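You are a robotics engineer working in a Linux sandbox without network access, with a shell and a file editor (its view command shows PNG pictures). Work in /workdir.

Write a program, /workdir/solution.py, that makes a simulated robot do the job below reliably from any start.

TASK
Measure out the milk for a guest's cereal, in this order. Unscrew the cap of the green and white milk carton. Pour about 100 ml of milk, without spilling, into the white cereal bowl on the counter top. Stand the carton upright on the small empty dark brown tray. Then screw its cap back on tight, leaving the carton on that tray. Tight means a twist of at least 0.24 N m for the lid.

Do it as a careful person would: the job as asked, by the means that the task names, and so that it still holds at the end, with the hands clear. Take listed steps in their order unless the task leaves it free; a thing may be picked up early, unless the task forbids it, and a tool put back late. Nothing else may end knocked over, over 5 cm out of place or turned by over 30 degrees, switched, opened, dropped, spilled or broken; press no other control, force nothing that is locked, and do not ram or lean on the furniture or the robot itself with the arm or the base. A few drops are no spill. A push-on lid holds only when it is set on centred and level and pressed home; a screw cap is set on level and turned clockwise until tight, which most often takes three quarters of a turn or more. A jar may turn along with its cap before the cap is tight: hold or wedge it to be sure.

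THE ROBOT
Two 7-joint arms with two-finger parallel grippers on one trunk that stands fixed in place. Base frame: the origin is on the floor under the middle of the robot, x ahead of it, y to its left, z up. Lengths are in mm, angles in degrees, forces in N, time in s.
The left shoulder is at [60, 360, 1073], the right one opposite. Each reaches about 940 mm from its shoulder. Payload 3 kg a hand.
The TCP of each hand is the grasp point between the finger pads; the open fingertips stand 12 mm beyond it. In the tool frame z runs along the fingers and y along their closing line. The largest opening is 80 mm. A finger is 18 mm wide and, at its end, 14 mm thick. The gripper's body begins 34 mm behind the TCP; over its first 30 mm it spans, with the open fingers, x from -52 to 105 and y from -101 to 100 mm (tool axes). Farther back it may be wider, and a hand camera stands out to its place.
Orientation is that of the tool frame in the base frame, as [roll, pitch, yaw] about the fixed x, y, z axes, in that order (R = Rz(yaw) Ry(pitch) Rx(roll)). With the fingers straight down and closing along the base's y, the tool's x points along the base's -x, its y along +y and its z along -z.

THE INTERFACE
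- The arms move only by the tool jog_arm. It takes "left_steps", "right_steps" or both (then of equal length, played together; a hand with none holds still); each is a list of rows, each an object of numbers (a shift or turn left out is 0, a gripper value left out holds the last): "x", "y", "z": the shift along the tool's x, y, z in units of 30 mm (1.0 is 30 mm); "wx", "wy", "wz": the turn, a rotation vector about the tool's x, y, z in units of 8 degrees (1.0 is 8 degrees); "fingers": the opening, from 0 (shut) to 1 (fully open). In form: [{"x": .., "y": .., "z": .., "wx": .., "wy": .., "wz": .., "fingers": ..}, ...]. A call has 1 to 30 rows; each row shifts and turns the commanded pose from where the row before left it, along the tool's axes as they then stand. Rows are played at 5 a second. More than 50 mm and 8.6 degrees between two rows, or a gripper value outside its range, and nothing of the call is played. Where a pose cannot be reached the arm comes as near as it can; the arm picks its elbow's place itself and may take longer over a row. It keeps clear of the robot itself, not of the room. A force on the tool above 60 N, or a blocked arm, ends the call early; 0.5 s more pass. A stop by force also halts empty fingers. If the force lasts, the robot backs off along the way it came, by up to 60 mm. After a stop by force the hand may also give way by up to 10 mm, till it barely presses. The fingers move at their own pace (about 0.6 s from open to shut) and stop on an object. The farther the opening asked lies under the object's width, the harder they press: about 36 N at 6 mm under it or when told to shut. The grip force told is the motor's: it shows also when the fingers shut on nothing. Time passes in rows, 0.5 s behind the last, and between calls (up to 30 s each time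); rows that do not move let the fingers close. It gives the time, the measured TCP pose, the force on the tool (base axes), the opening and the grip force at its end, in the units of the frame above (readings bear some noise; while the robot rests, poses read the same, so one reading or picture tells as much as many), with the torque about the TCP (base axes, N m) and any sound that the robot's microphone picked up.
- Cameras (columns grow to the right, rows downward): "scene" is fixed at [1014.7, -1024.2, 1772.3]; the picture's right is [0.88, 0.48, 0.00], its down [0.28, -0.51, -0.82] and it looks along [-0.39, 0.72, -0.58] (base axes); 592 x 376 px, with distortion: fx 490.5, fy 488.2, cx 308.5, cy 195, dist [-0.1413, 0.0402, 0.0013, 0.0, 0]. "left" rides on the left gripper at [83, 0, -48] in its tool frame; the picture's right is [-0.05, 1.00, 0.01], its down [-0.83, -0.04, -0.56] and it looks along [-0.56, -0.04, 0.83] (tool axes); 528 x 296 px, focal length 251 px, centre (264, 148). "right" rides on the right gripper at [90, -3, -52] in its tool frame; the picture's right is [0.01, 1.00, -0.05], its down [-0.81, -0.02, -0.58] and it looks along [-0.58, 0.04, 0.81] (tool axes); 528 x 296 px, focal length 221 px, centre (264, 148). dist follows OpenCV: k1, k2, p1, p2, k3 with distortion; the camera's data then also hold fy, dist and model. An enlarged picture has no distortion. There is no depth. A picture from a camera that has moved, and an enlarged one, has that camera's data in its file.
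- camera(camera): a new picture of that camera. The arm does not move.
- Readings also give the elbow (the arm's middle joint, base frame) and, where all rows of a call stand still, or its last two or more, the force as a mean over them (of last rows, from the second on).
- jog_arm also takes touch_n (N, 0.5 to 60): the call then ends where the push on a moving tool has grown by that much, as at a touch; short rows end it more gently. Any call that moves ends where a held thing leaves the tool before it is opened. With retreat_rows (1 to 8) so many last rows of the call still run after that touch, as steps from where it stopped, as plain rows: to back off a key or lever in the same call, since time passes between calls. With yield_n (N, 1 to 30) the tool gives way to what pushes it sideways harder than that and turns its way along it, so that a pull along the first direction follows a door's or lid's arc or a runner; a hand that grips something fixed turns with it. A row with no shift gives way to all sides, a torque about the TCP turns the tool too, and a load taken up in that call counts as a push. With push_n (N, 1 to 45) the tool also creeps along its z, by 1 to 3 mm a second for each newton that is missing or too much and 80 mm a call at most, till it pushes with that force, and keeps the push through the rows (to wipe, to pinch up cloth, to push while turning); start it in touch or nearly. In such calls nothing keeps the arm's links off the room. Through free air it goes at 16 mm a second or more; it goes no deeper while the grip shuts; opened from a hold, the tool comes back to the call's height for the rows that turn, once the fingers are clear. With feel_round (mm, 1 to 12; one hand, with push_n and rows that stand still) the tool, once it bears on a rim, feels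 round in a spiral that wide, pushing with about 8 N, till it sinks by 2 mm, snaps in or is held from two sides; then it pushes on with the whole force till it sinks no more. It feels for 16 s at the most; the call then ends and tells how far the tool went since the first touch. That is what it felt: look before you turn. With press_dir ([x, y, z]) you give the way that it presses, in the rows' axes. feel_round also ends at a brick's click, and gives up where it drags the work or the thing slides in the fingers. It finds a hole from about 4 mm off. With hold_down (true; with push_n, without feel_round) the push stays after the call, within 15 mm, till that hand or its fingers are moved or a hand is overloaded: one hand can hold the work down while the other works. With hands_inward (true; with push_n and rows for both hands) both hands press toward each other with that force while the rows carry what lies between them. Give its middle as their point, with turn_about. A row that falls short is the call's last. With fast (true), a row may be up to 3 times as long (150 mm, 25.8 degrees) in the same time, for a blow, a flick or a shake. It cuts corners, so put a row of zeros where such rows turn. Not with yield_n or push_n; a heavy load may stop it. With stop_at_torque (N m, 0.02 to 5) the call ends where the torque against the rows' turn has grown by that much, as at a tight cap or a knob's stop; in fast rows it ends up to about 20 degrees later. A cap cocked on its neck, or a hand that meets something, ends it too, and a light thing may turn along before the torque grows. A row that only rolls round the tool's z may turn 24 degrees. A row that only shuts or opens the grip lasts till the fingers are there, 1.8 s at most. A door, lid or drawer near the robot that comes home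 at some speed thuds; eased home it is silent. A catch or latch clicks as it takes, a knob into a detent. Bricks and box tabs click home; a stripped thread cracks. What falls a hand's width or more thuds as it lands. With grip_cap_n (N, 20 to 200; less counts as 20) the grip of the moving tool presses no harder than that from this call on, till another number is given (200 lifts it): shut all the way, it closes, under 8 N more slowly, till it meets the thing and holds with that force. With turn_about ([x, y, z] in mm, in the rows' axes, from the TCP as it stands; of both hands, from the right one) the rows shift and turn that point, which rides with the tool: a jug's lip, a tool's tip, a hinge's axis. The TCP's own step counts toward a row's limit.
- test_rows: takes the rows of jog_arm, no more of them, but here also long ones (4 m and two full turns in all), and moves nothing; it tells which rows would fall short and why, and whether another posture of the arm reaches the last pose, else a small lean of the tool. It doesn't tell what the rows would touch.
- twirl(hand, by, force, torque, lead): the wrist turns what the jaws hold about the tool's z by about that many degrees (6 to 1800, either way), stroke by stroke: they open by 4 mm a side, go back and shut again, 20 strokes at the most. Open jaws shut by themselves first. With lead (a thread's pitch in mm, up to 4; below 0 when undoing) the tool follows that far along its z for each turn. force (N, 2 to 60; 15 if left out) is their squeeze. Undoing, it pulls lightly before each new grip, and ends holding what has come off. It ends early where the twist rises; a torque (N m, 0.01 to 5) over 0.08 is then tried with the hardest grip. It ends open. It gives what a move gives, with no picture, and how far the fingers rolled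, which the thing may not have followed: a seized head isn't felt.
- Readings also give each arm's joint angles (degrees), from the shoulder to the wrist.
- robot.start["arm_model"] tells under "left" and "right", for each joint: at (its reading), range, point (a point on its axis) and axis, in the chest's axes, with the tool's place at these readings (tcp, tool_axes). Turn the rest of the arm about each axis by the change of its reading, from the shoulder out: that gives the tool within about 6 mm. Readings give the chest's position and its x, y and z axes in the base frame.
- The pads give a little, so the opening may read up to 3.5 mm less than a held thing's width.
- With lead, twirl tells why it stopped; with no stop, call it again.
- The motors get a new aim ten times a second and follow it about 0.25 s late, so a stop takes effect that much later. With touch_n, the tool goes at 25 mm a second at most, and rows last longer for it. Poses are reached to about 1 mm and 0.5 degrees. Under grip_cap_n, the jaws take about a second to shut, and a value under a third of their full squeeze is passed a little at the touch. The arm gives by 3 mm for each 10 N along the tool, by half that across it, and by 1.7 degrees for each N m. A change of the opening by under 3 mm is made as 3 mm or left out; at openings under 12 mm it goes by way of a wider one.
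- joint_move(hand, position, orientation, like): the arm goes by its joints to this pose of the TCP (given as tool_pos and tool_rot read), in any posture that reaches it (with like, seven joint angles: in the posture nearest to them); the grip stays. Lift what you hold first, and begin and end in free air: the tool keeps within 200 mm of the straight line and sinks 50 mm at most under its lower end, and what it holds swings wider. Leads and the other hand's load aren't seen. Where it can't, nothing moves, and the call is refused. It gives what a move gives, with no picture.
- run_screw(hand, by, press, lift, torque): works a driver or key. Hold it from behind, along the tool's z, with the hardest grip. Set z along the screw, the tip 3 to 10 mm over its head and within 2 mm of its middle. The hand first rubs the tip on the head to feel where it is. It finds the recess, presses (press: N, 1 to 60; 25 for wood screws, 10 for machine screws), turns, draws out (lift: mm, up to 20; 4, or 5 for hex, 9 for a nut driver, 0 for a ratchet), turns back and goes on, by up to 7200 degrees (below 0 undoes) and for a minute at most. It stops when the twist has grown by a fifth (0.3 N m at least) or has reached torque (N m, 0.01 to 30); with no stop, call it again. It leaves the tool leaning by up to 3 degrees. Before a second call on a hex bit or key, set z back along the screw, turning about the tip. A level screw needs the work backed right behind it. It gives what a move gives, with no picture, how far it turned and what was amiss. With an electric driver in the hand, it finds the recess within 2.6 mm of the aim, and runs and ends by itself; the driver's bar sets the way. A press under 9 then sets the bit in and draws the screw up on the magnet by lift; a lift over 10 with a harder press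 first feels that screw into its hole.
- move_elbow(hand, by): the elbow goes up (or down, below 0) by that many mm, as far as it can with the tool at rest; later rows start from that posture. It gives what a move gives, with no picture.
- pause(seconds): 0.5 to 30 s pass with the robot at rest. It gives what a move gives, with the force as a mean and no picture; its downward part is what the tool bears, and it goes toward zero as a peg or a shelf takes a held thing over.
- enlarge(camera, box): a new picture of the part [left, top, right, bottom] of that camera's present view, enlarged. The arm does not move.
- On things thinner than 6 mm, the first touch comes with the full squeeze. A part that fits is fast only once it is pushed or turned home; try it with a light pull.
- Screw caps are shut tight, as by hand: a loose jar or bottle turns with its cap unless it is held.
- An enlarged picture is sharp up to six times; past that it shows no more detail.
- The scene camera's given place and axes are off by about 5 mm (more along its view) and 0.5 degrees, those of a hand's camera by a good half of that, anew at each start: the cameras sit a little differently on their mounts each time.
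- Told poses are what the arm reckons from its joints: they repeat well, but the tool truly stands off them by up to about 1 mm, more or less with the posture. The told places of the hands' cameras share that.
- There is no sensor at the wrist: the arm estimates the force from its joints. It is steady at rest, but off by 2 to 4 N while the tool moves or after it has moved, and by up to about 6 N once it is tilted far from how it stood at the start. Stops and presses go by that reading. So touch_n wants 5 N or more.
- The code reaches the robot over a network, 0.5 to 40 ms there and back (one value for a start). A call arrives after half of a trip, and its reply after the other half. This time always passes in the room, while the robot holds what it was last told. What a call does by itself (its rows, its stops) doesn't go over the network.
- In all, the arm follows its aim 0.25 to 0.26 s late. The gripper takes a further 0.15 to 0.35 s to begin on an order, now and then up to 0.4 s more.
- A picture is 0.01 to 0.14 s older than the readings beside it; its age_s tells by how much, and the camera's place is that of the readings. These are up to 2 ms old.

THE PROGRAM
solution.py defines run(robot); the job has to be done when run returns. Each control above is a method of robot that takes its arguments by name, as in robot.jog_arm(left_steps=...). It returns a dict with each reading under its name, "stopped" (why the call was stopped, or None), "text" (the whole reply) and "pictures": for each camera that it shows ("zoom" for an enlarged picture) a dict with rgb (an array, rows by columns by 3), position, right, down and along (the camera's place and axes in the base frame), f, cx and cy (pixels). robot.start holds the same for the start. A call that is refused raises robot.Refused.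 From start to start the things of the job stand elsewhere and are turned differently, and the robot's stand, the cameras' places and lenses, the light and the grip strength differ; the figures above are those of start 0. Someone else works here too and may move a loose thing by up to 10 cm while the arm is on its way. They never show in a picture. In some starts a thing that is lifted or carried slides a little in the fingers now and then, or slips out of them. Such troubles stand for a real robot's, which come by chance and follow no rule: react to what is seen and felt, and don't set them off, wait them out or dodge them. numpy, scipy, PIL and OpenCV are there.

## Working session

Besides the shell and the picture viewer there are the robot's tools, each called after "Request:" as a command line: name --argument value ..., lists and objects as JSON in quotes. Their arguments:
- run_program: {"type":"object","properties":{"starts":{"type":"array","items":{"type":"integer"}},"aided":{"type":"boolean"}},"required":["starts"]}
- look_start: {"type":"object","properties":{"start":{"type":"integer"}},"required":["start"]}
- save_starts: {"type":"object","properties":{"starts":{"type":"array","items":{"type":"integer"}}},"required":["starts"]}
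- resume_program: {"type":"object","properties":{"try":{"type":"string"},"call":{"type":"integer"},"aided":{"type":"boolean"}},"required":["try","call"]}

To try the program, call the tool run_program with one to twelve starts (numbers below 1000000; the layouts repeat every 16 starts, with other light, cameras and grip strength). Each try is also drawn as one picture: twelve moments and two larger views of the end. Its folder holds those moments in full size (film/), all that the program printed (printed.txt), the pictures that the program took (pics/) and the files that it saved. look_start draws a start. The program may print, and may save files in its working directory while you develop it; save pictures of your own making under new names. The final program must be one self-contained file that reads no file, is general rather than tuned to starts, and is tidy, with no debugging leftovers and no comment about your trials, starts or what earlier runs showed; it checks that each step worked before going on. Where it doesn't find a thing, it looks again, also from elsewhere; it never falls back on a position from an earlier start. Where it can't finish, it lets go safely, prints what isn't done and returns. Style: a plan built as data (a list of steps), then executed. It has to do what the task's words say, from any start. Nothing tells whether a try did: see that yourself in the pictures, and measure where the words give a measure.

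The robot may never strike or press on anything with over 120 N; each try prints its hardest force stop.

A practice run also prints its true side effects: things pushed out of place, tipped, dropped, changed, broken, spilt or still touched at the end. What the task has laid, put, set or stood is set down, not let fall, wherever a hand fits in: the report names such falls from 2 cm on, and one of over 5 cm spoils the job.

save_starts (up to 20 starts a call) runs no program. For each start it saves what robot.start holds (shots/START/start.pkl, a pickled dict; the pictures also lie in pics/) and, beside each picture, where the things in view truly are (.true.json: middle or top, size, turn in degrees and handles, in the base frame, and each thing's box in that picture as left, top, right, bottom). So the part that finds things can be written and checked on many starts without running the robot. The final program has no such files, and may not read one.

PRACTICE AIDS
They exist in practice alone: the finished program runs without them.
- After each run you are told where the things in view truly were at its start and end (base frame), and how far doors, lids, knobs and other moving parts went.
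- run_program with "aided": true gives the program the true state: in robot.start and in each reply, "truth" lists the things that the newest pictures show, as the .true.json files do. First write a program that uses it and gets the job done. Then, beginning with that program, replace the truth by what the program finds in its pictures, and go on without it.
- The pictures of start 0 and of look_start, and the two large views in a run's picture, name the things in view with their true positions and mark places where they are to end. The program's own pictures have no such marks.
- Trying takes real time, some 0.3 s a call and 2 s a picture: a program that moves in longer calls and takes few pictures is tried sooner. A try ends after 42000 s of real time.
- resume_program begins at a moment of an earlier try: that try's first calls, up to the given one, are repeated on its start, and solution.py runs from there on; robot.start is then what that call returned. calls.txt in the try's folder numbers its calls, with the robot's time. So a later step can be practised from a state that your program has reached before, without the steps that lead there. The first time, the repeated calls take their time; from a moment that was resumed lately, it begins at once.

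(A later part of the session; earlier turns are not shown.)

```bash
cd /workdir; cat dev/d_plan.py
```

```text
# --------------------------------------------------------------------------
# Choosing poses
# --------------------------------------------------------------------------

GRIP_HEIGHT = 122.0         # the carton is held this far over its foot ...
GRIP_SHORT = 6.0            # ... and this far short of its middle, clear of the palm
STAND_OFF = 85.0            # where the approach to it begins
SWING_HEIGHT = 400.0        # over the counter; postures are changed up there
OVER_CARTON = 320.0         # over the counter; a hand that points down passes over the carton there
CAP_GRIP = 234.0            # TCP over the carton's foot when the cap is held
HOVER = 45.0                # over that, where the cap or neck is looked at
CARRY_HEIGHT = 30.0         # the carried carton's foot over the counter
POUR_SKEW = 15.0            # tipping a little forward, too, lifts the gripper's end clear of the bowl
LIP_SHORT = 11.0            # the lip stays this far short of the bowl's middle
EASY = 25.0                 # slack (degrees) and clearance (mm) that count as ample ...
AWKWARD = 6.0               # ... and as scant

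Grip = namedtuple("Grip", "ease yaw posture holding")
Pour = namedtuple("Pour", "ease yaw side way holding")
Stand = namedtuple("Stand", "ease yaw way")


def grip_pose(foot, yaw, back=0.0, up=0.0):
    return foot + (GRIP_HEIGHT + up) * UP - (GRIP_SHORT + back) * heading(yaw), fingers_level(yaw)


def held_foot(pose):
    return pose[0] + pose[1] @ [-GRIP_HEIGHT, 0, GRIP_SHORT]


def carton_balls(foot, axis):
    return np.array([np.r_[foot + height * axis, 48.0] for height in (40, 90, 140, 190)])


def laden_balls(model, postures):
    """The balls of an arm and the carton that it holds, in all these postures."""
    balls = []
    for posture in postures:
        pose = model.forward(posture)[:2]
        balls += [model.balls(posture), carton_balls(held_foot(pose), pose[1][:, 0])]
    return np.vstack(balls)


def bowl_gap(balls, bowl):
    """Least distance from the balls to the cylinder round the bowl."""
    out = np.maximum(level_distance(balls[:, :3], bowl.rim) - bowl.radius - 2, 0)
    return (np.hypot(out, np.maximum(balls[:, 2] - bowl.rim[2], 0)) - balls[:, 3]).min()


def tray_gap(point, tray):
    local = (turn(UP, -tray.yaw) @ (point - tray.middle))[:2]
    return np.linalg.norm(np.maximum(np.abs(local) - TRAY_HALF, 0))


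def rate(model, joints, poses, counter, bowl, others=()):
    """How easy the moves are (least slack or clearance; 0 or less: not possible), and the last posture."""
    postures = model.track(joints, poses)
    if postures is None:
        return -1.0, joints
    ease = EASY
    for posture in postures:
        balls = model.balls(posture)
        ease = min(ease, model.slack(posture), 4 * ((balls[:, 2] - balls[:, 3]).min() - counter),
                   4 * bowl_gap(balls, bowl), ball_gap(balls, np.vstack([model.other_base, *others])))
    return ease, postures[-1]


def way_out(foot, yaw):
    """From the grip back and up to where postures are changed."""
    return [grip_pose(foot, yaw), grip_pose(foot, yaw, STAND_OFF),
            grip_pose(foot, yaw, STAND_OFF, SWING_HEIGHT - GRIP_HEIGHT)]


def grips(model, carton, bowl):
    """The ways to take the carton from the side that faces the other arm, the easiest first."""
    found = []
    outward = bearing(carton.foot - model.shoulder)
    side, sense = np.sign(model.shoulder[1]), np.sign(model.axes[0][2])
    for bend in np.arange((side * (carton.yaw - outward) - 12) % 90 + 12, 125, 90):
        yaw = outward + side * bend
        way = way_out(carton.foot, yaw)
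        for swivel in (0, 25, 50):
            holding = model.solve(way[0], np.array([sense * outward + swivel, 20, -swivel, 125, -100, 75, -25]), 40)
            if holding is None:
                continue
            ease, posture = rate(model, holding, way, carton.foot[2], bowl)
            if ease > 3:
                found.append(Grip(ease + 0.05 * model.slack(holding) - 0.1 * bend, yaw, posture, holding))
    return sorted(found, key=lambda grip: -grip.ease)


def box_edges(low, high):
    """Points along the edges of a box."""
    points = grid(*np.linspace(low, high, 15).T)
    return points[(np.isclose(points, low) | np.isclose(points, high)).sum(axis=1) >= 2]


# The gripper's body, its fingers and its camera, in tool axes; the carton, from the middle of its foot.
HAND_PARTS = np.array([box_edges([-24, -101, -95], [24, 101, -34]), box_edges([-11, -60, -34], [11, 60, 12]),
                       box_edges([68, -20, -75], [108, 20, -36])])
CARTON_SHAPE = box_edges([-35, -35, 0], [35, 35, TOP_HEIGHT + 3])


def laden_parts(sag):
    """The hand's parts and the carton that has slid down by sag, in tool axes."""
    return np.vstack([HAND_PARTS, [CARTON_SHAPE[:, ::-1] + [-GRIP_HEIGHT - sag, 0, GRIP_SHORT]]])


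def pour_pose(bowl, counter, yaw, side, tilt, sag=0.0):
    """The hand's lowest safe pose with the carton tipped toward its left (side 1) or right (-1).

    The lip is over the bowl from 50 degrees of tilt on.
    """
    def tipped(angle):
        return turn(heading(toward + 90), angle) @ fingers_level(yaw)

    toward = yaw + side * (90 - POUR_SKEW)
    lip = bowl.rim - (LIP_SHORT + np.interp(tilt, [0, 50], [50, 0])) * heading(toward)
    pos = at_height(lip - tipped(max(tilt, 50)) @ [NECK_HEIGHT - GRIP_HEIGHT - sag, 0, GRIP_SHORT], 0)
    points = pos + np.vstack([*laden_parts(sag), laden_parts(sag + 12)[-1]]) @ tipped(tilt).T
    outside = level_distance(points, bowl.rim) - bowl.radius
    floor = np.interp(outside, [6, 22], [bowl.rim[2] + 9, counter + 14])
    carried = counter + GRIP_HEIGHT + sag + CARRY_HEIGHT - tilt
    return at_height(pos, max(carried, (floor - points[:, 2]).max())), tipped(tilt)


def carry_way(start, end, bowl):
    """Poses that take the upright carton from start to end, round the bowl."""
    way = []
    for pos, rot in between(start, end, 20, 5):
        away = at_height(pos - bowl.rim, 0)
        lack = bowl.radius + 70 - np.linalg.norm(away)
        way.append((pos + max(lack, 0) * unit(away), rot))
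    return way[:-1] + [end]


def pours(model, joints, counter, bowl):
    """The ways to pour from the robot's side of the bowl, the best first."""
    found = []
    start = model.forward(joints)[:2]
    held_yaw = bearing(start[1][:, 2])
    for side in (1, -1):
        for slant in range(-60, 61, 15):
            yaw = held_yaw + wrap(bearing(bowl.rim) + slant - (90 - POUR_SKEW) * side - held_yaw)
            if abs(yaw - held_yaw) > 110:
                continue
            tilts = [pour_pose(bowl, counter, yaw, side, tilt) for tilt in (0, 25, 50, 75, 95)]
            way = carry_way((at_height(start[0], tilts[0][0][2]), start[1]), tilts[0], bowl)
            ease, holding = rate(model, joints, way[::-3][::-1], counter, bowl)
            if ease > 3:
                ease = min(ease, rate(model, holding, tilts[1:], counter, bowl)[0])
            if ease > 3:
                found.append(Pour(ease + 0.05 * slant * side, yaw, side, way, holding))
    return sorted(found, key=lambda pour: -pour.ease)


def cap_posture(model, foot):
    """The posture of an arm that hovers over a carton standing at foot, or None."""
    pose = foot + (CAP_GRIP + HOVER) * UP, fingers_down(bearing(foot - model.shoulder))
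    postures = model.track(model.rest, [pose])
    return postures[-1] if postures and model.slack(postures[-1]) > 14 else None


def stands(model, joints, counter, bowl, tray, capper_model):
    """The ways to bring the carton over the tray that leave room for the other arm, the best first."""
    found = []
    start = model.forward(joints)[:2]
    held_yaw, foot = bearing(start[1][:, 2]), at_height(tray.middle, counter)
    capping = cap_posture(capper_model, foot)
    if capping is None:
        return found
    for askew in range(0, 360, 15):
        yaw = held_yaw + wrap(tray.yaw + askew - held_yaw)
        if abs(wrap(yaw - bearing(foot))) > 75 or abs(yaw - held_yaw) > 120:
            continue
        way = carry_way(start, grip_pose(foot, yaw, up=start[0][2] - counter - GRIP_HEIGHT), bowl)
        ease, over = rate(model, joints, way[::-3][::-1], counter, bowl)
        if ease > 3:
            leaving = [grip_pose(foot, yaw), grip_pose(foot, yaw, STAND_OFF)]
            ease = min(ease, rate(model, over, leaving, counter, bowl, capper_model.balls(capping))[0])
        if ease > 3:
            found.append(Stand(ease - 0.05 * abs(wrap(yaw - bearing(foot))) - 0.01 * wrap(askew, 90) ** 2, yaw, way))
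    return sorted(found, key=lambda stand: -stand.ease)


def picking_turn(model, place, lean, bowl, carton):
    """The tool's easiest turn for reaching down to a place on the counter with that lean, or None."""
    found = []
    for slant in range(-90, 91, 30):
        rot = fingers_down(bearing(place - model.shoulder) + slant) @ turn([0, -1, 0], lean)
        ease = rate(model, model.rest, [(place + up * UP, rot) for up in (OVER_CARTON, 7)], place[2] - 20, bowl,
                    carton_balls(carton.foot, UP))[0]
        found.append((rot, ease - 0.02 * abs(slant)))
    return best_fit(found, 4)[0]


def hidden_share(eye, points, balls):
    """The share of the points that the balls hide from the eye."""
    along = eye + np.linspace(0, 1, 25)[:, None, None] * (points - eye)
    return (np.linalg.norm(along[..., None, :] - balls[:, :3], axis=-1) < balls[:, 3]).any(axis=(0, 2)).mean()


def watching_pose(arm, place, passing, obstacles):
    """A pose that looks steeply at the place, clear of the balls passing and least blocked by each obstacle."""
    found = []
    outline = circle(place - 10 * UP, BOWL_RADIUS, 24)
    for slant, out, up in itertools.product(range(-60, 61, 15), (170, 220, 270, 330, 400, 480), (280, 350, 430)):
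        eye = place + out * heading(bearing(arm.model.shoulder - place) + slant) + up * UP
        if level_distance(eye, 0) > level_distance(place, 0):
            continue
        pose = arm.looking(eye, place, 12)
        postures = arm.model.track(arm.joints, [pose])
        if postures is None or arm.model.slack(postures[-1]) < 15:
            continue
        if ball_gap(arm.model.balls(postures[-1]), passing) > 30:
            hidden = sum(hidden_share(eye, outline, balls) for balls in obstacles)
            steepness = min(math.degrees(math.atan2(up, out)), 55)
            found.append((pose, steepness + 0.06 * min(out, 220) - 0.01 * up - 40 * hidden))
    return best_fit(found, -np.inf)[0]
```

```bash
cd /workdir; sed -n 315,390p dev/e_job.py; cat dev/b_milk.py
```

```text
            self.stand_by(self.carton.foot)
            self.move_carton(self.carton.foot, self.carton.yaw - self.held.yaw)

    def bring_within_reach(self):
        """Moves the carton to a free spot nearer to the capper."""
        self.take_carton()
        holder, model = self.holder, self.capper.model
        inward, yaw = bearing(model.shoulder - self.carton.foot), bearing(holder.pose[1][:, 2])
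        for distance, slant in itertools.product(range(20, 220, 20), (0, 20, -20, 40, -40, 60)):
            shift = distance * heading(inward + self.capper.side * slant)
            foot = self.carton.foot + shift
            if (tray_gap(foot, self.tray) > 55 and level_distance(foot, self.bowl.rim) > 140
                    and cap_posture(model, foot - 0.15 * shift) is not None
                    and rate(holder.model, holder.joints, [grip_pose(foot, yaw)], self.counter, self.bowl)[0] > 5):
                self.move_carton(foot, yaw)
                return
        raise Failure("there is no spot where both hands reach the carton")

    def leave_carton(self):
        holder = self.holder
        self.put_back()
        if self.gripped:
            holder.set_gap(80)
            self.gripped = False
            self.stand_by(self.top)
            holder.shift(-STAND_OFF * holder.pose[1][:, 2], step=15)
            holder.go((holder.pose[0] + 60 * UP, fingers_level(bearing(holder.pose[1][:, 2]))))

    def park(self):
        """Leaves the carton and takes both hands up to their own sides, fingers down."""
        self.leave_carton()
        for arm in (self.capper, self.holder):
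            pose = np.array([420, 400 * arm.side, self.counter + SWING_HEIGHT + 50]), fingers_down(0)
            if not arm.is_at(pose):
                arm.rise_to(self.counter + SWING_HEIGHT)
                arm.swing(arm.model.track(arm.model.rest, [pose])[-1])

    # ---- the cap

    def locate_spout(self):
        """Looks at the carton's top from two sides; ends hovering over it."""
        capper, foot, pictures = self.capper, self.carton.foot, []
        outward = bearing(foot - capper.model.shoulder)
        capper.go((foot + (CAP_GRIP + 2 * HOVER) * UP - 40 * heading(outward), fingers_down(outward - 45)))
        for slant in (-45, 45):
            capper.go((foot + (CAP_GRIP + HOVER) * UP, fingers_down(outward + slant)))
            pictures.append(capper.close_up(self.top, 60))
        carton = find_carton(pictures, self.capped, foot[2])
        if carton is None:
            raise Failure("the carton's top is not seen where it is held")
        self.carton, self.capped = carton, wears_cap(pictures, carton)

    def over_spout(self, up):
        return self.carton.foot + (CAP_GRIP + up) * UP, fingers_down(bearing(-self.capper.pose[1][:, 0]))

    def leave_spout(self):
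        """Rises from the spout, moves aside, and looks whether the cap is on."""
        capper = self.capper
        capper.go(self.over_spout(HOVER), step=8)
        capper.shift(50 * UP + 45 * heading(bearing(capper.model.shoulder - self.carton.foot)))
        self.capped = wears_cap([capper.close_up(self.top, 60)], self.carton)

    def reach_round_cap(self):
        capper = self.capper
        capper.set_gap(CAP_OPENING)
        capper.go(self.over_spout(18), step=15)
        capper.feel(self.over_spout(0), 9)
        if not capper.is_at(self.over_spout(0), 2.5):
            raise Failure("the fingers did not get round the cap")

    def seat_cap(self):
        """Presses the held cap on the neck; if it stays up on the rim, feels round for its seat."""
        capper = self.capper
        capper.go(self.over_spout(17), step=10)
        capper.jog([{}] * 12, push_n=8)
        if capper.pose[0][2] > self.over_spout(5)[0][2]:


# --------------------------------------------------------------------------
# The milk. Its "head" is how high it stands over the lip of the tipped carton.
# --------------------------------------------------------------------------

PORTION = 100.0             # ml
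LEEWAY = 7.0                # no topping up for less than that
MOST_AT_ONCE = 60.0         # between two measurements of the bowl
INSIDE_HALF = 32.0
BORE_RADIUS = 9.3
ROW_TIME = 0.2
SEARCH_HEAD = 3.6           # mm by which the head grows between two looks for the first milk
FIRST_HEAD = 2.4            # the head at which the first milk shows in the bowl
POUR_HEAD = 8.5             # a stream that neither dribbles nor shoots

CAPACITY = (2 * INSIDE_HALF) ** 2 * (TOP_HEIGHT - 2) / 1000
INSIDE = grid(*[(np.arange(count) + 0.5) / count * (high - low) + low for low, high, count in (
    (-INSIDE_HALF, INSIDE_HALF, 24), (-INSIDE_HALF, INSIDE_HALF, 7), (1, TOP_HEIGHT - 1, 25))])


def inverse(rising, value, low, high):
    """Where the rising function takes the value, or else the end of the range that comes nearest."""
    value = np.clip(value, rising(low), rising(high))
    return optimize.brentq(lambda x: rising(x) - value, low, high, xtol=0.02)


def head(volume, tilt):
    up = turn(heading(POUR_SKEW + 90), -tilt) @ UP
    lip = NECK_HEIGHT * up[2] - BORE_RADIUS * math.sin(math.radians(tilt))
    return np.quantile(INSIDE @ up, np.clip(volume / CAPACITY, 0, 0.99)) - lip


def tilt_for(volume, wanted_head):
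    return inverse(lambda tilt: head(volume, tilt), wanted_head, 0, 110)


def volume_for(tilt, wanted_head):
    return inverse(lambda volume: head(volume, tilt), wanted_head, 0, CAPACITY)


def outflow(over_lip):
    """ml a second through the round neck, which acts as a weir."""
    return 0.3 * max(over_lip, 0.0) ** 2


def poured_by(volume, tilts):
    """What runs out (ml) while the carton goes through the tilts, one a row."""
    left = volume
    for tilt in np.interp(np.arange(0.25, len(tilts) - 1, 0.5), np.arange(len(tilts)), tilts):
        left -= outflow(head(left, tilt)) * ROW_TIME / 2
    return volume - left


def pouring_tilts(volume, amount, start):
    """Tilts, one a row, that go on from start, pour the amount in a steady stream and cut it off."""
    def tilts(over_lip):
        steady = np.linspace(tilt_for(volume, over_lip), tilt_for(volume - 0.85 * amount, over_lip), rows)
        return np.r_[np.linspace(start, steady[0], 4)[:-1], steady, steady[-1] - np.array([8, 15, 20, 23, 24])]

    rows = max(2, round(amount / outflow(POUR_HEAD) / ROW_TIME))
    return tilts(inverse(lambda over_lip: poured_by(volume, tilts(over_lip)), amount, 0, 1.3 * POUR_HEAD))[1:]


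class Milk:
    """What is known of the milk. The carton counts as brim-full till it shows otherwise."""

    def __init__(self):
        self.tilts = [0.0]      # all that the carton went through, one a row since time 0
        self.in_bowl = 0.0
        self.in_carton = CAPACITY

    def note_tilts(self, time, tilts):
        self.tilts += self.tilts[-1:] * (round(time / ROW_TIME) - len(self.tilts)) + list(tilts)

    def found_in_bowl(self, amount):
        """Takes in a measurement: with the tilts that gave it, it also tells how full the carton is."""
        tilts = np.trim_zeros(self.tilts, "f")
        self.in_bowl = amount
        self.in_carton = inverse(lambda volume: poured_by(volume, tilts), max(amount, 1), 0, CAPACITY) - amount
```

```bash
cd /workdir; cat dev/c_arm.py; cat dev/dbg.py; cat dev/milk.sh; cat /tmp/w.py
```

```text
# --------------------------------------------------------------------------
# The arms
# --------------------------------------------------------------------------

# Balls (x, y, z, radius) round the gripper, its camera and the wrist, in tool axes.
HAND_BALLS = np.array([[0, y, -64, 32] for y in (-74, -37, 0, 37, 74)] + [
    [88, 0, -56, 22], [55, 0, -90, 12], [0, 0, -122, 48], [-55, 0, -125, 32],
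    [0, 0, -185, 48], [0, 0, -235, 48], [0, -45, -8, 18], [0, 45, -8, 18]], float)
FINGERTIPS = 12.0           # beyond the TCP
STRAIGHT_ELBOW = 27.0       # reading of the elbow joint at the arm's longest reach


class ArmModel:
    """Kinematics of one arm and the room that it takes."""

    def __init__(self, start, name):
        model = start["arm_model"][name]
        chest, origin = np.array(start["chest axes"], float).T, np.array(start["chest position"], float)
        self.rest = np.array(model["at"], float)
        self.low, self.high = np.array(model["range"], float).T
        self.low[3] = STRAIGHT_ELBOW
        self.points = np.array(model["point"]) @ chest.T + origin
        self.axes = np.array([unit(chest @ axis) for axis in model["axis"]])
        self.tcp = chest @ model["tcp"] + origin
        self.rot = Rotation.from_matrix(chest @ np.array(model["tool_axes"]).T).as_matrix()
        self.shoulder = self.points[0]
        self.other_base = np.array([[*(self.shoulder * [1, -1, 1] - down * UP), 70] for down in (0, 80, 160, 240)])

    def forward(self, joints):
        """Tool position and rotation, and each joint's point and axis."""
        rot, shift = np.eye(3), np.zeros(3)
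        points, axes = np.empty((7, 3)), np.empty((7, 3))
        for i in range(7):
            points[i], axes[i] = rot @ self.points[i] + shift, rot @ self.axes[i]
            rot = rot @ turn(self.axes[i].tolist(), joints[i] - self.rest[i])
            shift = points[i] - rot @ self.points[i]
        return rot @ self.tcp + shift, rot @ self.rot, points, axes

    def solve(self, pose, joints, rounds=12):
        """The posture near joints that gives the pose, or None."""
        for _ in range(rounds):
            pos, rot, points, axes = self.forward(joints)
            error = np.r_[(pose[0] - pos) / 300, np.radians(rotation_vector(pose[1] @ rot.T))]
            if np.abs(error).max() < 4e-3:
                return joints
            jacobian = np.vstack([np.cross(axes, pos - points).T / 300, axes.T])
            step = np.degrees(jacobian.T @ np.linalg.solve(jacobian @ jacobian.T + 1e-3 * np.eye(6), error))
            joints = np.clip(joints + step * min(1.0, 25 / np.abs(step).max()), self.low, self.high)
        return None

    def track(self, joints, poses):
        """The postures met on straight moves through the poses, or None."""
        here, postures = self.forward(joints)[:2], []
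        for pose in poses:
            for via in between(here, pose, 60, 15):
                joints = self.solve(via, joints)
                if joints is None:
                    return None
                postures.append(joints)
            here = pose
        return postures

    def slack(self, joints):
        """Degrees to the nearest joint limit."""
        return np.minimum(joints - self.low, self.high - joints).min()

    def balls(self, joints):
        pos, rot, points, axes = self.forward(joints)
        shoulder, elbow, wrist = points[0], points[3], points[4]
        back = axes[4] * np.sign(axes[4] @ (elbow - wrist))
        links = [(wrist, 55), (wrist + 75 * axes[5], 55), (wrist + 85 * axes[5] + 90 * back, 35),
                 (wrist + 70 * axes[5] + 170 * back, 35), (wrist + 240 * back, 60), (wrist + 320 * back, 60),
                 (elbow + 50 * axes[3], 60), (elbow - 50 * axes[3], 60),
                 (0.3 * shoulder + 0.7 * points[2], 62), (0.6 * shoulder + 0.4 * points[2], 62)]
        return np.vstack([hand_balls((pos, rot)), [np.r_[centre, radius] for centre, radius in links]])


def hand_balls(pose):
    return np.column_stack([HAND_BALLS[:, :3] @ pose[1].T + pose[0], HAND_BALLS[:, 3]])


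def ball_shapes(balls):
    corners = grid(*[(-1, 0, 1)] * 3)
    corners /= np.maximum(np.linalg.norm(corners, axis=1, keepdims=True), 1)
    return [ball[:3] + ball[3] * corners for ball in balls]


def ball_gap(some, others):
    distances = np.linalg.norm(some[:, None, :3] - others[None, :, :3], axis=2)
    return (distances - some[:, None, 3] - others[None, :, 3]).min()


class Link:
    """Passes calls to the robot and keeps its newest readings."""

    def __init__(self, robot):
        self.robot = robot
        self.readings = dict(robot.start)

    def call(self, control, **arguments):
        try:
            reply = getattr(self.robot, control)(**arguments)
        except self.robot.Refused as refusal:
            raise Failure(f"{control} was refused: {refusal}") from refusal
        self.readings.update(reply)
        return reply

    def wait(self, seconds=0.5):
        self.call("pause", seconds=seconds)

    @property
    def time(self):
        return self.readings["time"]


class Arm:
    """One arm with its gripper and camera."""

    def __init__(self, link, name):
        self.link, self.name = link, name
        self.model = ArmModel(link.readings, name)
        self.side = np.sign(self.model.shoulder[1])
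        self.lens = Picture(link.readings["pictures"][name]).seen_from(self.pose)
        self.lens_error = np.zeros(3)

    def reading(self, what):
        return np.array(self.link.readings[f"{self.name}_{what}"], float)

    @property
    def pose(self):
        return self.reading("tool_pos"), Rotation.from_euler("xyz", self.reading("tool_rot"), True).as_matrix()

    @property
    def joints(self):
        return self.reading("joint angles")

    @property
    def gap(self):
        return float(self.reading("finger_gap"))

    @property
    def is_holding(self):
        return self.gap > 5 and self.reading("grasp_force") > 10

    def jog(self, rows, **options):
        """Plays rows; gives the reason if they were stopped."""
        for first in range(0, len(rows), 30):
            reply = self.link.call("jog_arm", **{f"{self.name}_steps": rows[first:first + 30]}, **options)
            if reply["stopped"]:
                return reply["stopped"]
        return None

    def follow(self, poses, **options):
        """Moves through the poses, one row each; gives the reason if stopped."""
        rows, (pos, rot) = [], self.pose
        for next_pos, next_rot in poses:
            numbers = np.r_[rot.T @ (next_pos - pos) / 30, rotation_vector(rot.T @ next_rot) / 8]
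            rows.append(dict(zip(("x", "y", "z", "wx", "wy", "wz"), numbers.tolist())))
            pos, rot = next_pos, next_rot
        return self.jog(rows, **options)

    def is_at(self, pose, tolerance=6.0):
        pos, rot = self.pose
        return np.linalg.norm(pose[0] - pos) < tolerance and np.linalg.norm(rotation_vector(pose[1] @ rot.T)) < 3

    def go(self, pose, step=45.0):
        """A straight move through free air, which has to arrive; it goes on if the held thing falls."""
        for _ in range(2):
            stopped = self.follow(between(self.pose, pose, step, 8))
            if self.is_at(pose):
                return
            if stopped and "left the tool" not in stopped:
                break
        raise Failure(f"the {self.name} hand did not arrive ({stopped or 'out of reach'})")

    def rise_to(self, z):
        pos, rot = self.pose
        if pos[2] < z - 5:
            self.follow(between(self.pose, (at_height(pos, z), rot), 45, 8))

    def shift(self, by, step=45.0):
        pos, rot = self.pose
        self.go((pos + by, rot), step)

    def feel(self, pose, force, step=4.0):
        """Moves slowly toward the pose; tells whether something was touched."""
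        return bool(self.follow(between(self.pose, pose, step, 3.0), touch_n=force))

    def swing(self, joints, splits=2):
        """Goes by the joints into a posture like the given one; where that is refused, in two halves."""
        pos, rot = self.model.forward(joints)[:2]
        pitch, yaw = math.asin(np.clip(-rot[2, 0], -1, 1)), math.atan2(rot[1, 0], rot[0, 0])
        rest = Rotation.from_euler("yz", [pitch, yaw]).as_matrix().T @ rot
        angles = np.degrees([math.atan2(rest[2, 1], rest[1, 1]), pitch, yaw])
        try:
            self.link.call("joint_move", hand=self.name, position=pos.tolist(),
                           orientation=angles.tolist(), like=joints.tolist())
        except Failure:
            if splits == 0:
                self.go((pos, rot))
            else:
                self.swing((self.joints + joints) / 2, splits - 1)
                self.swing(joints, splits - 1)
        if not self.is_at((pos, rot)):
            raise Failure(f"the {self.name} arm did not get into its posture")

    def set_gap(self, width):
        self.jog([{"fingers": width / 80}])

    def grip(self, force):
        self.jog([{"fingers": 0}, {}, {}], grip_cap_n=force)

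    def twirl(self, by, **options):
        """Turns what the fingers are round; gives why that stopped and how far they rolled."""
        reply = self.link.call("twirl", hand=self.name, by=by, **options)
        return reply["stopped"] or "", reply["fingers rolled"]

    def corrected(self, data):
        picture = Picture(data)
        picture.position = picture.position + self.pose[1] @ self.lens_error
        return picture

    def picture(self):
        return self.corrected(self.link.call("camera", camera=self.name)["pictures"][self.name])

    def close_up(self, point, reach):
        """An enlarged picture of all within reach (mm) of the point."""
        pos, rot = self.pose
        box = self.lens.box_round(rot.T @ (point - pos) - self.lens_error, reach)
        return self.corrected(self.link.call("enlarge", camera=self.name, box=box)["pictures"]["zoom"])

    def looking(self, eye, target, raised=8.0):
        """The pose with the camera at eye and the target so many degrees over the picture's middle."""
        along = unit(target - eye)
        right = unit(np.cross(UP, along))
        along = turn(right, -raised) @ along
        rot = Rotation.from_matrix(np.column_stack([right, np.cross(along, right), along]) @ self.lens.axes)
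        return eye - rot.apply(self.lens.position), rot.as_matrix()


import pickle, time as _time, traceback as _tb
_N=[0]; _T={}; _T0=_time.time()
_call=Link.call
def _logged(self, control, **kw):
    r=_call(self, control, **kw); _N[0]+=1
    for t in r.get('truth') or []: _T[t['name']]=t
    slim={k:v for k,v in self.readings.items() if k not in ('pictures','arm_model','text','truth')}
    with open('log.pkl','ab') as f: pickle.dump({'n':_N[0],'control':control,'kw':kw,'r':slim,'text':r['text'],'pic':next(iter(r['pictures'].values()),None),'truth':r.get('truth'),'tag':_T.get('tag'),'wall':_time.time()-_T0}, f)
    heard=[l for l in r['text'].split('\n') if l.startswith('heard')]
    if r.get('stopped') or heard: note('   stop',control,(r.get('stopped') or '').replace('the twist at the wrist rose to the torque asked for','TIGHT').replace('it has come off its thread and is still held','OFF').replace('the force on the tool changed by as much as was asked','TOUCH').split('; the commanded')[0],r.get('fingers rolled',''),*heard)
    return r
Link.call=_logged
def tag(t): _T['tag']=t
np.set_printoptions(precision=1,suppress=True,linewidth=200)
def _fmt(x):
    if isinstance(x,(float,np.floating)): return round(float(x),3)
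    if isinstance(x,tuple): return '('+' '.join(str(_fmt(y)) for y in x)+')'
    return 'pic' if isinstance(x,Picture) else x
def note(*a):
    with open('notes.txt','a') as f: print(_N[0],*map(_fmt,a),file=f)
def _finit(self,*a): Exception.__init__(self,*a); note('FAILURE',*a,[f.name for f in _tb.extract_stack()[:-1] if not f.name.startswith(('_','<'))][-4:])
Failure.__init__=_finit
def _result(f):
    def _g(*a,**k):
        r=f(*a,**k); note('  ',f.__name__,r); return r
    return _g
for _n in ('find_milk','stir','find_sag','find_cap','cap_places','wears_cap','fit_rim','pouring_tilts'): globals()[_n]=_result(globals()[_n])
for _n in ('tray_is_there','look_for','see_carton'): setattr(Job,_n,_result(getattr(Job,_n)))
def _entry(f):
    def _g(self,*a,**k):
        old=_T.get('tag'); tag(f.__name__); note('>',f.__name__,self.link.time)
        try: return f(self,*a,**k)
        finally: tag(old)
    return _g
for _n in ('recover','give_up','turn_carton','move_carton','survey_again','fetch_cap','search_cap','pick_cap','lay_cap_down','pass_cap','find_brink','measure_milk','set_carton_down','locate_spout','carry_to_bowl'): setattr(Job,_n,_entry(getattr(Job,_n)))
_fib=Milk.found_in_bowl
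def _found(self,a): b=self.in_carton; _fib(self,a); note('MILK',a,'carton',b,'->',self.in_carton)
Milk.found_in_bowl=_found
BEFORE={}
def _wrap(s):
    def _f(job):
        n=s.do.__name__; tag(n)
        if n in BEFORE: BEFORE.pop(n)(job)
        s.do(job); note('DONE',n,job.link.time,int(_time.time()-_T0),*([job.carton.foot,job.carton.yaw,job.bowl.rim,job.tray.middle] if job.tray else []))
        pickle.dump({**{k:(tuple(v) if isinstance(v,tuple) else v) for k,v in vars(job).items() if isinstance(v,(tuple,float,int,bool,np.ndarray))},'lens':{a.name:a.lens_error for a in job.arms},'tilts':job.milk.tilts},open(f'state_{n}.pkl','wb'))
    return s._replace(do=_f)
PLAN[:]=[_wrap(p) for p in PLAN]
#!/bin/bash
for d in runs/$1_start*; do echo -n "${d##*start}: "; awk '$2=="stir"{n++; s=p" "$3; p=$3} $2=="pouring_tilts"{if(!k++)printf "[%d stirs ..%s] ",n,s; printf "rows%d ",NF-9} $2=="find_milk"{printf "%.0f/%.2f ",substr($3,2),$4} $2=="MILK"{printf "(%.0f>%.0f) | ",$5,$7+$3} /FAILURE|heard|recover/{printf "{%s} ",substr($0,1,90)} /TIGHT/{printf "T%d",$NF}' $d/notes.txt; echo; done
exec(open('/workdir/dev/env.py').read()); exec(open('dev/e_job.py').read())
class R: Refused=Exception
for s in range(16):
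    r=R(); r.start=truths.start(s); T=truths.truth(s); j=Job(r); c=T['milk carton']; z=j.counter=c['foot_top_z'][0]
    j.carton=Carton(at_height(c['centre'],z),c['yaw']); j.bowl=Bowl(at_height(T['cereal bowl']['centre'],z+56),67.5); j.tray=Tray(at_height(T['bill tray']['centre'],z+12),T['bill tray']['yaw'])
    j.capper,j.holder=j.arms; g=j.choose_grip(j.carton); RD=j.link.readings; RD['right_joint angles']=g.holding
    cp=cap_posture(j.capper.model,j.carton.foot); RD['left_joint angles']=j.capper.model.rest if cp is None else cp
    t0=time.time(); w=j.choose_pour(); t=time.time()-t0
    eye=w[0]+w[1]@j.capper.lens.position; m=j.holder.model; ps=m.track(j.pour.holding,j.tipped((25,50,65,80))); o=circle(j.bowl.rim-10*UP,BOWL_RADIUS,24)
    print(s,w[0].round(),round(level_distance(eye,j.bowl.rim)),round(eye[2]-j.bowl.rim[2]),round(100*hidden_share(eye,o,laden_balls(m,[g.holding]))),round(100*hidden_share(eye,o,laden_balls(m,ps[-2:]))),round(t,1))
```

```bash
cd /workdir; cat dev/b_pic.py dev/b_see.py
```

```text
# --------------------------------------------------------------------------
# Seeing
# --------------------------------------------------------------------------

class Picture:
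    """A hand camera's picture with the camera's place."""

    def __init__(self, data):
        self.rgb = np.asarray(data["rgb"], np.float32)
        self.position = np.array(data["position"], float)
        self.axes = np.array([data["right"], data["down"], data["along"]], float)
        self.focal = np.array([data["f"], data.get("fy", data["f"])], float)
        self.centre = np.array([data["cx"], data["cy"]], float) - 0.5
        self.size = np.array(self.rgb.shape[1::-1])
        self.hidden = np.zeros(self.rgb.shape[:2], np.float32)

    def seen_from(self, pose):
        """The same picture with its camera given in the axes of the pose."""
        other = copy.copy(self)
        other.position, other.axes = pose[1].T @ (self.position - pose[0]), self.axes @ pose[1]
        return other

    def behind(self, shapes):
        """The same picture without what the shapes (each the hull of some points) cover."""
        other = copy.copy(self)
        other.hidden = np.maximum(self.hidden, self.covered(shapes))
        return other

    def covered(self, shapes):
        mask = np.zeros_like(self.hidden)
        for points in shapes:
            if ((points - self.position) @ self.axes[2]).min() > 10:
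                cv2.fillConvexPoly(mask, cv2.convexHull(self.pixels(points).astype(np.int32)), 1)
        return mask

    def pixels(self, points):
        local = (np.asarray(points, float) - self.position) @ self.axes.T
        return self.centre + self.focal * local[..., :2] / np.maximum(local[..., 2:], 1.0)

    def on_level(self, pixels, z):
        """Where the rays through the pixels meet the level z."""
        slopes = (np.asarray(pixels, float) - self.centre) / self.focal
        rays = slopes @ self.axes[:2] + self.axes[2]
        return self.position + rays * (z - self.position[2]) / np.minimum(rays[..., 2:], -1e-3)

    def shows(self, points, border=0):
        pixels = self.pixels(points)
        inside = np.all((pixels >= border) & (pixels <= self.size - 1 - border), axis=-1)
        return inside & (self.sample(self.hidden, points) == 0)

    def scale_at(self, point):
        """Pixels per mm at the point."""
        return self.focal[0] / max((point - self.position) @ self.axes[2], 1.0)

    def box_round(self, point, reach):
        half = self.size / 2 * np.clip(2 * reach * self.scale_at(point) / self.size[1], 1 / 6, 1)
        middle = np.clip(self.pixels(point), half, self.size - half)
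        return [int(round(edge)) for edge in np.r_[middle - half, middle + half]]

    def sample(self, layer, points):
        pixels = self.pixels(points)
        return ndimage.map_coordinates(layer, [pixels[..., 1], pixels[..., 0]], order=1, mode="nearest")


def brightness(picture):
    return np.log(picture.rgb.mean(axis=2) + 12)


def balanced(picture):
    """The colours with the cast of the light taken out."""
    rgb = picture.rgb
    most, least = rgb.max(axis=2), rgb.min(axis=2)
    pale = (least > 0.7 * most) & (most < 250) & (most > 0.8 * np.median(most))
    grey = np.median(rgb[pale], axis=0) if pale.sum() > 500 else np.ones(3)
    return cv2.GaussianBlur(rgb * (grey.mean() / grey).astype(np.float32), (0, 0), 0.8)


def greenness(picture):
    red, green, blue = cv2.split(balanced(picture))
    return np.clip(((green - np.maximum(red, blue)) / (green + 20) - 0.06) / 0.14, 0, 1)


def grid(*axes):
    return np.array(list(itertools.product(*axes)), float)


def climb(score, start, steps):
    """The arguments near start that give the highest score, and that score."""
    start = np.asarray(start, float)
    result = optimize.minimize(lambda x: -score(x), start, method="Nelder-Mead", options=dict(
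        initial_simplex=np.vstack([start, start + np.diag(steps)]), xatol=0.05, fatol=1e-3))
    return result.x, -result.fun


def best_fit(fits, least):
    """Of pairs of a thing and its match, the best that is over least; else None and 0."""
    return max((fit for fit in fits if fit[1] > least), key=lambda fit: fit[1], default=(None, 0.0))


def find_lens_error(picture, gap):
    """How far the camera stands off its told place, from the finger pads in a picture in tool axes."""
    face, tip, root, seam = 9.0, 8.3, -7.0, 9.3
    layer = cv2.GaussianBlur(brightness(picture), (0, 0), 0.35 * picture.scale_at(np.zeros(3)))

    def on_pads(across, along):
        return grid([face], [sign * (gap / 2 + y) for sign in (-1, 1) for y in across], along)

    def score(errors):
        def rise(before, after):
            return (picture.sample(layer, after - errors[..., None, :])
                    - picture.sample(layer, before - errors[..., None, :]))

        along, pad, finger = np.linspace(root + 1, tip - 1, 7), (3, 5, 7), (2, 4, 6, 8, 10.5, 11.7, 13)
        seams = rise(on_pads([seam - 0.5], along), on_pads([seam + 0.5], along))
        tips = np.abs(rise(on_pads(finger, [tip - 0.5]), on_pads(finger, [tip + 0.5])))
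        roots = rise(on_pads(pad, [root - 0.5]), on_pads(pad, [root + 0.5]))
        return (2 * np.tanh(seams).mean(axis=-1) + np.tanh(tips).mean(axis=-1) + np.tanh(roots).mean(axis=-1)
                - 0.002 * (errors ** 2).sum(axis=-1))

    errors = grid(*[np.arange(-most, most + 0.1, 0.8) for most in (8, 8, 11.2)])
    return climb(score, errors[score(errors).argmax()], [0.5] * 3)[0]


class Edges:
    """How a layer of a picture changes across given lines in space."""

    def __init__(self, picture, layer, near, blur):
        self.picture = picture
        sigma = max(0.7, blur * picture.scale_at(near))
        soft = cv2.GaussianBlur(layer.astype(np.float32), (0, 0), sigma) * 2.5 * sigma
        self.down, self.right = np.gradient(soft)

    def steps(self, line):
        """For each piece of the line: the layer's step across it, and along it."""
        middles = (line[..., 1:, :] + line[..., :-1, :]) / 2
        run = np.diff(self.picture.pixels(line), axis=-2)
        run *= (self.picture.shows(middles, 2) / (np.linalg.norm(run, axis=-1) + 1e-6))[..., None]
        right, down = self.picture.sample(self.right, middles), self.picture.sample(self.down, middles)
        return right * run[..., 1] - down * run[..., 0], right * run[..., 0] + down * run[..., 1]

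    def inward(self, line):
        """For each piece of a line that runs anticlockwise round a patch: the step up into the patch."""
        return self.steps(line)[0]

    def alignment(self, line, faint):
        """For each piece: 1 if an edge well over faint runs along it, -1 if one runs across it."""
        across, along = self.steps(line)
        return (across ** 2 - 9 * along ** 2) / (across ** 2 + 9 * along ** 2 + faint ** 2)


def arc(centre, radius, facing, span, pieces=16):
    angles = np.radians(facing + np.linspace(-span / 2, span / 2, pieces + 1))
    return centre + radius * np.column_stack([np.cos(angles), np.sin(angles), 0 * angles])


def top_outline(carton, eye):
    """The outline of the carton's green top with its two bands and two flaps, as seen from eye."""
    along, sides = np.linspace(-0.9, 0.9, 13), []
    for side in range(4):
        out, across = heading(carton.yaw + 90 * side), heading(carton.yaw + 90 * side + 90)
        middle = carton.foot + TOP_HEIGHT * UP + CARTON_HALF * out
        hang = np.full_like(along, BAND_DEPTH) if side % 2 else FLAP_DEPTH * (1 - np.abs(along))
        facing = (eye - middle) @ out > 0
        sides.append(middle + CARTON_HALF * along[:, None] * across - facing * hang[:, None] * UP)
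    return np.array(sides)


def spout_match(edges, foot, capped):
    """How well the white collar with the cap or the bare neck on it fits a picture's greenness."""
    facing = bearing(edges.picture.position - foot)
    collar = -edges.inward(arc(foot + (TOP_HEIGHT + 0.6) * UP, COLLAR_RADIUS, facing, 180 if capped else 240))
    if capped:
        upper = edges.inward(arc(foot + CAP_RIM * UP, CAP_RADIUS, facing, 150))
    else:
        upper = -edges.inward(arc(foot + NECK_HEIGHT * UP, NECK_RADIUS, facing + 180, 120))
    return (collar.mean() + upper.mean()) / 2


def fit_carton(pictures, guess, capped, blurs=(4.0, 2.0, 0.8)):
    """The upright carton near the guess that fits the pictures best, and the share of its outline seen.

    Its height is taken from the pictures only if there are several.
    """
    layers = [greenness(picture) for picture in pictures]
    free = np.array([1, 1, len(pictures) > 1, 1.0])

    def changed(change):
        return Carton(guess.foot + (free * change)[:3], guess.yaw + change[3])

    def outlines(carton):
        return np.array([edges.inward(top_outline(carton, edges.picture.position)).ravel() for edges in views])

    def score(change):
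        carton = changed(change)
        spouts = [spout_match(edges, carton.foot, capped) for edges in views if blur < 1]
        return outlines(carton).mean(axis=1).sum() + sum(spouts)

    for blur in blurs:
        views = [Edges(picture, layer, guess.foot + TOP_HEIGHT * UP, blur) for picture, layer in zip(pictures, layers)]
        guess = changed(climb(score, np.zeros(4), [blur, blur, blur, 2 * blur])[0])
    views = [Edges(picture, layer, guess.foot + TOP_HEIGHT * UP, 2.0) for picture, layer in zip(pictures, layers)]
    return guess, (outlines(guess) > 0.25).mean(axis=1).min()


def find_sag(picture, carton):
    """How far the carton has slid down from where it was gripped, by the green on the side that faces the hand."""
    across, sags = np.arange(-8.0, 9), np.arange(60.0)
    edge = TOP_HEIGHT - (BAND_DEPTH if carton.yaw % 180 else FLAP_DEPTH - across[-1])
    strip = carton.foot + grid([-CARTON_HALF], across, edge - sags).reshape(len(across), len(sags), 3)
    green = (picture.sample(greenness(picture), strip) > 0.4) & picture.shows(strip)
    return max(sags[green.all(axis=0)], default=0.0)


def green_patches(picture, least):
    """Middle (pixels) and area of each green patch of at least so many pixels."""
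    _, _, stats, middles = cv2.connectedComponentsWithStats((greenness(picture) > 0.5).astype(np.uint8))
    return [(middle, area) for middle, area in zip(middles[1:], stats[1:, cv2.CC_STAT_AREA]) if area >= least]


def find_carton(pictures, capped, height=None):
    """The upright carton that all pictures show, or None. Without the height of its foot it takes two."""
    first, guesses = pictures[0], []
    levels = [height] if height is not None else first.position[2] - TOP_HEIGHT - np.arange(150, 600, 12)
    layers = [greenness(picture) for picture in pictures]
    for middle, area in green_patches(first, 250):
        for level in levels:
            top = first.on_level(middle, level + TOP_HEIGHT - 5)
            if not 0.35 < area / (2 * CARTON_HALF * first.scale_at(top)) ** 2 < 2.0:
                continue
            views = [Edges(picture, layer, top, 6.0) for picture, layer in zip(pictures, layers)]
            for yaw in range(0, 180, 15):
                carton = Carton(at_height(top, level), float(yaw))
                match = sum(edges.inward(top_outline(carton, edges.picture.position)).mean() for edges in views)
                guesses.append((match, carton))
    guesses = [carton for _, carton in sorted(guesses, key=lambda entry: -entry[0])[:3]]
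    guesses += [carton._replace(yaw=carton.yaw + 90) for carton in guesses[:1]]
    return best_fit([fit_carton(pictures, guess, capped) for guess in guesses], 0.65)[0]


def wears_cap(pictures, carton):
    """Whether the top of the spout is green."""
    top = circle(carton.foot + (CAP_RIM + CAP_HEIGHT) * UP, 0.6 * NECK_RADIUS)
    return np.mean([picture.sample(greenness(picture), top) for picture in pictures]) > 0.6


def cap_places(picture, counter):
    """Where green patches of about the cap's size lie on the counter."""
    places = [(picture.on_level(middle, counter + CAP_HEIGHT / 2), area) for middle, area in green_patches(picture, 20)]
    return [place for place, area in places if picture.shows(circle(place, CAP_RADIUS)).all()
            and 1 < area / (CAP_RADIUS * picture.scale_at(place)) ** 2 < 6]


def find_cap(picture, floor):
    """The loose cap that a close-up shows lying at the height floor, or None."""
    def place_of(mask):
        return picture.on_level(ndimage.center_of_mass(mask)[::-1], floor + CAP_HEIGHT / 2)

    def outline(middle):
        return picture.covered([np.vstack([circle(middle + side * CAP_HEIGHT / 2 * UP, CAP_RADIUS) for side in (1, -1)])])

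    labels, count = ndimage.label(greenness(picture) > 0.5 + picture.hidden)
    if count == 0:
        return None
    patch = (labels == np.bincount(labels[labels > 0]).argmax()).astype(np.uint8)
    cv2.fillConvexPoly(patch, cv2.convexHull(cv2.findNonZero(patch)), 1)
    rough = place_of(patch)
    if np.minimum(outline(rough), patch).sum() < 0.7 * np.maximum(outline(rough), patch).sum():
        return None
    middle = 2 * rough - place_of(outline(rough))
    inner, outer = (np.median(picture.sample(picture.rgb @ [-0.5, 1, -0.5], circle(middle + CAP_HEIGHT / 2 * UP, radius)))
                    for radius in (6, CAP_RADIUS - 1.5))
    return Cap(middle, upright=inner > 0.75 * outer)


class TopView:
    """A picture laid out on a level: rows run along x, columns along y."""

    CELL = 3.0

    def __init__(self, picture, z):
        xs, ys = np.arange(200, 1150, self.CELL), np.arange(-850, 850, self.CELL)
        self.points = np.stack(np.broadcast_arrays(xs[:, None], ys[None, :], z), axis=-1)
        middle = picture.on_level(picture.size / 2, z)
        layer = cv2.GaussianBlur(brightness(picture), (0, 0), max(0.6, 1.2 * picture.scale_at(middle)))
        along_x, along_y = np.gradient(picture.sample(layer, self.points))
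        self.slope = (along_x + 1j * along_y) * picture.shows(self.points, 4)

    def match(self, field, outline, weights):
        """At every cell: the mean of field times weights (both complex) along the outline laid round it."""
        half = int(np.abs(outline).max() / self.CELL) + 4
        kernel = np.zeros((2 * half + 1, 2 * half + 1), complex)
        np.add.at(kernel, tuple(np.round(outline[:, :2] / self.CELL).astype(int).T + half), weights / len(weights))
        return sum(cv2.filter2D(part(field).astype(np.float32), -1, cv2.GaussianBlur(part(kernel).copy(), (0, 0), 0.7))
                   for part in (np.real, np.imag))

    def peaks(self, score, count):
        rows, columns = np.nonzero((score == ndimage.maximum_filter(score, 15)) & (score > 0.05))
        best = np.argsort(-score[rows, columns])[:count]
        return list(zip(rows[best], columns[best]))


def colours_at(picture, points):
    rgb = balanced(picture)
    return np.stack([picture.sample(rgb[..., channel], points) for channel in range(3)], axis=-1)


def tray_outline(tray, grown=0.0):
    half, corner = TRAY_HALF + grown, 14.0
    sides = [np.column_stack([np.full(11, half[side % 2]), np.linspace(-1, 1, 11) * (half[1 - side % 2] - corner),
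                              np.zeros(11)]) @ turn(UP, tray.yaw + 90 * side).T for side in range(4)]
    return tray.middle + np.array(sides)


def is_brown(picture, tray):
    inside = np.median(colours_at(picture, tray_outline(tray, -25).reshape(-1, 3)), axis=0)
    around = np.percentile(colours_at(picture, tray_outline(tray, 20).reshape(-1, 3))[:, 1], 70)
    return inside[0] > 1.12 * inside[1:].max() + 1 and inside[1] < 0.65 * around


def fit_tray(picture, guess, least_seen=0.7):
    """The tray near the guess that fits the picture best, and how well the part in view fits."""
    def changed(change):
        return Tray(guess.middle + at_height(change, 0), guess.yaw + change[2])

    edges = Edges(picture, -brightness(picture), guess.middle, 1.5)
    change, match = climb(lambda x: np.tanh(2 * edges.inward(tray_outline(changed(x)))).mean(), np.zeros(3), [2] * 3)
    return changed(change), match / max(picture.shows(tray_outline(changed(change))).mean(), least_seen)


def find_tray(picture, counter):
    """The small dark brown tray and how well it fits, or None and 0."""
    view = TopView(picture, counter + TRAY_HEIGHT)
    field = view.slope / (np.abs(view.slope) + 0.15)
    yaws, scores = np.arange(0.0, 180, 5), []
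    for yaw in yaws:
        outward = np.repeat(np.exp(1j * np.radians(yaw + 90 * np.arange(4))), 11)
        scores.append(view.match(field, tray_outline(Tray(np.zeros(3), yaw)).reshape(-1, 3), outward))
    best_yaw = yaws[np.argmax(scores, axis=0)]
    guesses = [Tray(view.points[cell], best_yaw[cell]) for cell in view.peaks(np.max(scores, axis=0), 6)]
    return best_fit([fit_tray(picture, guess) for guess in guesses if is_brown(picture, guess)], 0.68)


def is_white(picture, middle):
    points = np.vstack([circle(middle, part * BOWL_RADIUS) for part in (0.3, 0.6, 0.85)])
    if picture.shows(points).mean() < 0.3:
        return False
    inside = colours_at(picture, points[picture.shows(points)])
    around = np.percentile(colours_at(picture, circle(middle, 1.5 * BOWL_RADIUS))[:, 1], 70)
    return np.median(inside[:, 1]) > 0.55 * around and np.median(inside.min(axis=1) / (inside.max(axis=1) + 1)) > 0.8


def fit_bowl(picture, guess):
    """The bowl near the guess that fits the picture best, and how well the part in view fits."""
    def changed(change):
        return Bowl(guess.rim + at_height(change, 0), BOWL_RADIUS + 2 * math.tanh(change[2] / 2))

    def score(change):
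        return np.tanh(np.abs(edges.inward(arc(*changed(change), 0, 360, 60))) / 0.08).mean()

    change = np.zeros(3)
    for blur in (1.5, 0.7):
        edges = Edges(picture, brightness(picture), guess.rim, blur)
        change = climb(score, change, [blur] * 3)[0]
    rim = arc(*changed(change), 0, 360, 60)
    return changed(change), edges.alignment(rim, 0.02).mean() / max(picture.shows(rim).mean(), 0.55)


def find_bowl(picture, counter):
    """The white bowl and how well it fits, or None and 0."""
    view = TopView(picture, counter + BOWL_HEIGHT)
    field = view.slope ** 2 / (np.abs(view.slope) ** 2 + 0.02 ** 2)
    ring = circle(np.zeros(3), BOWL_RADIUS, 120)
    cells = view.peaks(view.match(field, ring, ((ring[:, 0] + 1j * ring[:, 1]) / BOWL_RADIUS) ** 2), 8)
    guesses = [Bowl(view.points[cell], BOWL_RADIUS) for cell in cells]
    return best_fit([fit_bowl(picture, guess) for guess in guesses if is_white(picture, guess.rim)], 0.45)


def fit_rim(picture, bowl):
    """The bowl set exactly on the bright top of its rim, and how well the part in view fits."""
    def score(change):
        rim = circle(bowl.rim + at_height(change, 0), BOWL_RADII[0] + 2 * math.tanh(change[2] / 2), 60)
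        seen = picture.shows(rim)
        return np.tanh(picture.sample(ridges, rim[seen]) / 0.1).sum() / max(seen.sum(), 30)

    changes, layer = grid(range(-8, 9, 2), range(-8, 9, 2), [0]), brightness(picture)
    for sigma in np.array([1.6, 0.9]) * picture.scale_at(bowl.rim):
        ridges = cv2.GaussianBlur(layer, (0, 0), sigma) - cv2.GaussianBlur(layer, (0, 0), 3 * sigma)
        change, match = climb(score, max(changes, key=score), [1] * 3)
        changes = [change]
    return bowl._replace(rim=bowl.rim + at_height(change, 0)), match


def find_milk(pictures, bowl):
    """The milk in the bowl (ml), by the dark line round the pool, and how far that line stands out."""
    def along_wall(response):
        strength = ndimage.maximum_filter(np.tanh(response / 0.03), (3, 1)) * seen
        return ndimage.gaussian_filter1d(strength.sum(axis=1) / np.maximum(seen.sum(axis=1), 100), 1.0)

    depths, found = np.arange(6, 43, 0.5), []
    for picture in pictures:
        far = bearing(bowl.rim - picture.position)
        wall = np.array([arc(bowl.rim - depth * UP, np.interp(depth, BOWL_DEPTHS, BOWL_RADII), far, 200, 200)
                         for depth in depths])
        seen = ndimage.minimum_filter(picture.shows(wall), 9)
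        shade = ndimage.grey_opening(ndimage.gaussian_filter(picture.sample(brightness(picture), wall), 0.7), (1, 7))
        broad, fine = (ndimage.gaussian_filter(shade, (sigma, 1.5), mode="nearest") for sigma in (4, 1.2))
        found.append([along_wall(broad - fine), along_wall(3 * np.gradient(fine - broad, axis=0))])
    line, inner_side = np.mean(found, axis=0)
    under_line = depths - depths[line.argmax()]
    inner_side[np.abs(under_line - 2) > 2.5] = -1
    depth = np.average(depths, weights=np.maximum(inner_side - inner_side.max() + 0.2, 0))
    return np.interp(depth, BOWL_DEPTHS, BOWL_FILLS), line.max() - line[np.abs(under_line) > 3].max()


def stir(before, after, bowl):
    """How much the fine detail in the bowl has changed between two pictures from one place."""
    scale, change = after.scale_at(bowl.rim), brightness(after) - brightness(before)
    detail = cv2.GaussianBlur(change, (0, 0), 0.8 * scale) - cv2.GaussianBlur(change, (0, 0), 2.4 * scale)
    clear = cv2.GaussianBlur(before.hidden + after.hidden, (0, 0), 4 * scale) < 0.02
    seen = clear & (after.covered([circle(bowl.rim, 0.85 * bowl.radius)]) > 0)
    return np.percentile(np.abs(detail[seen]), 90) if seen.any() else 0.0
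```

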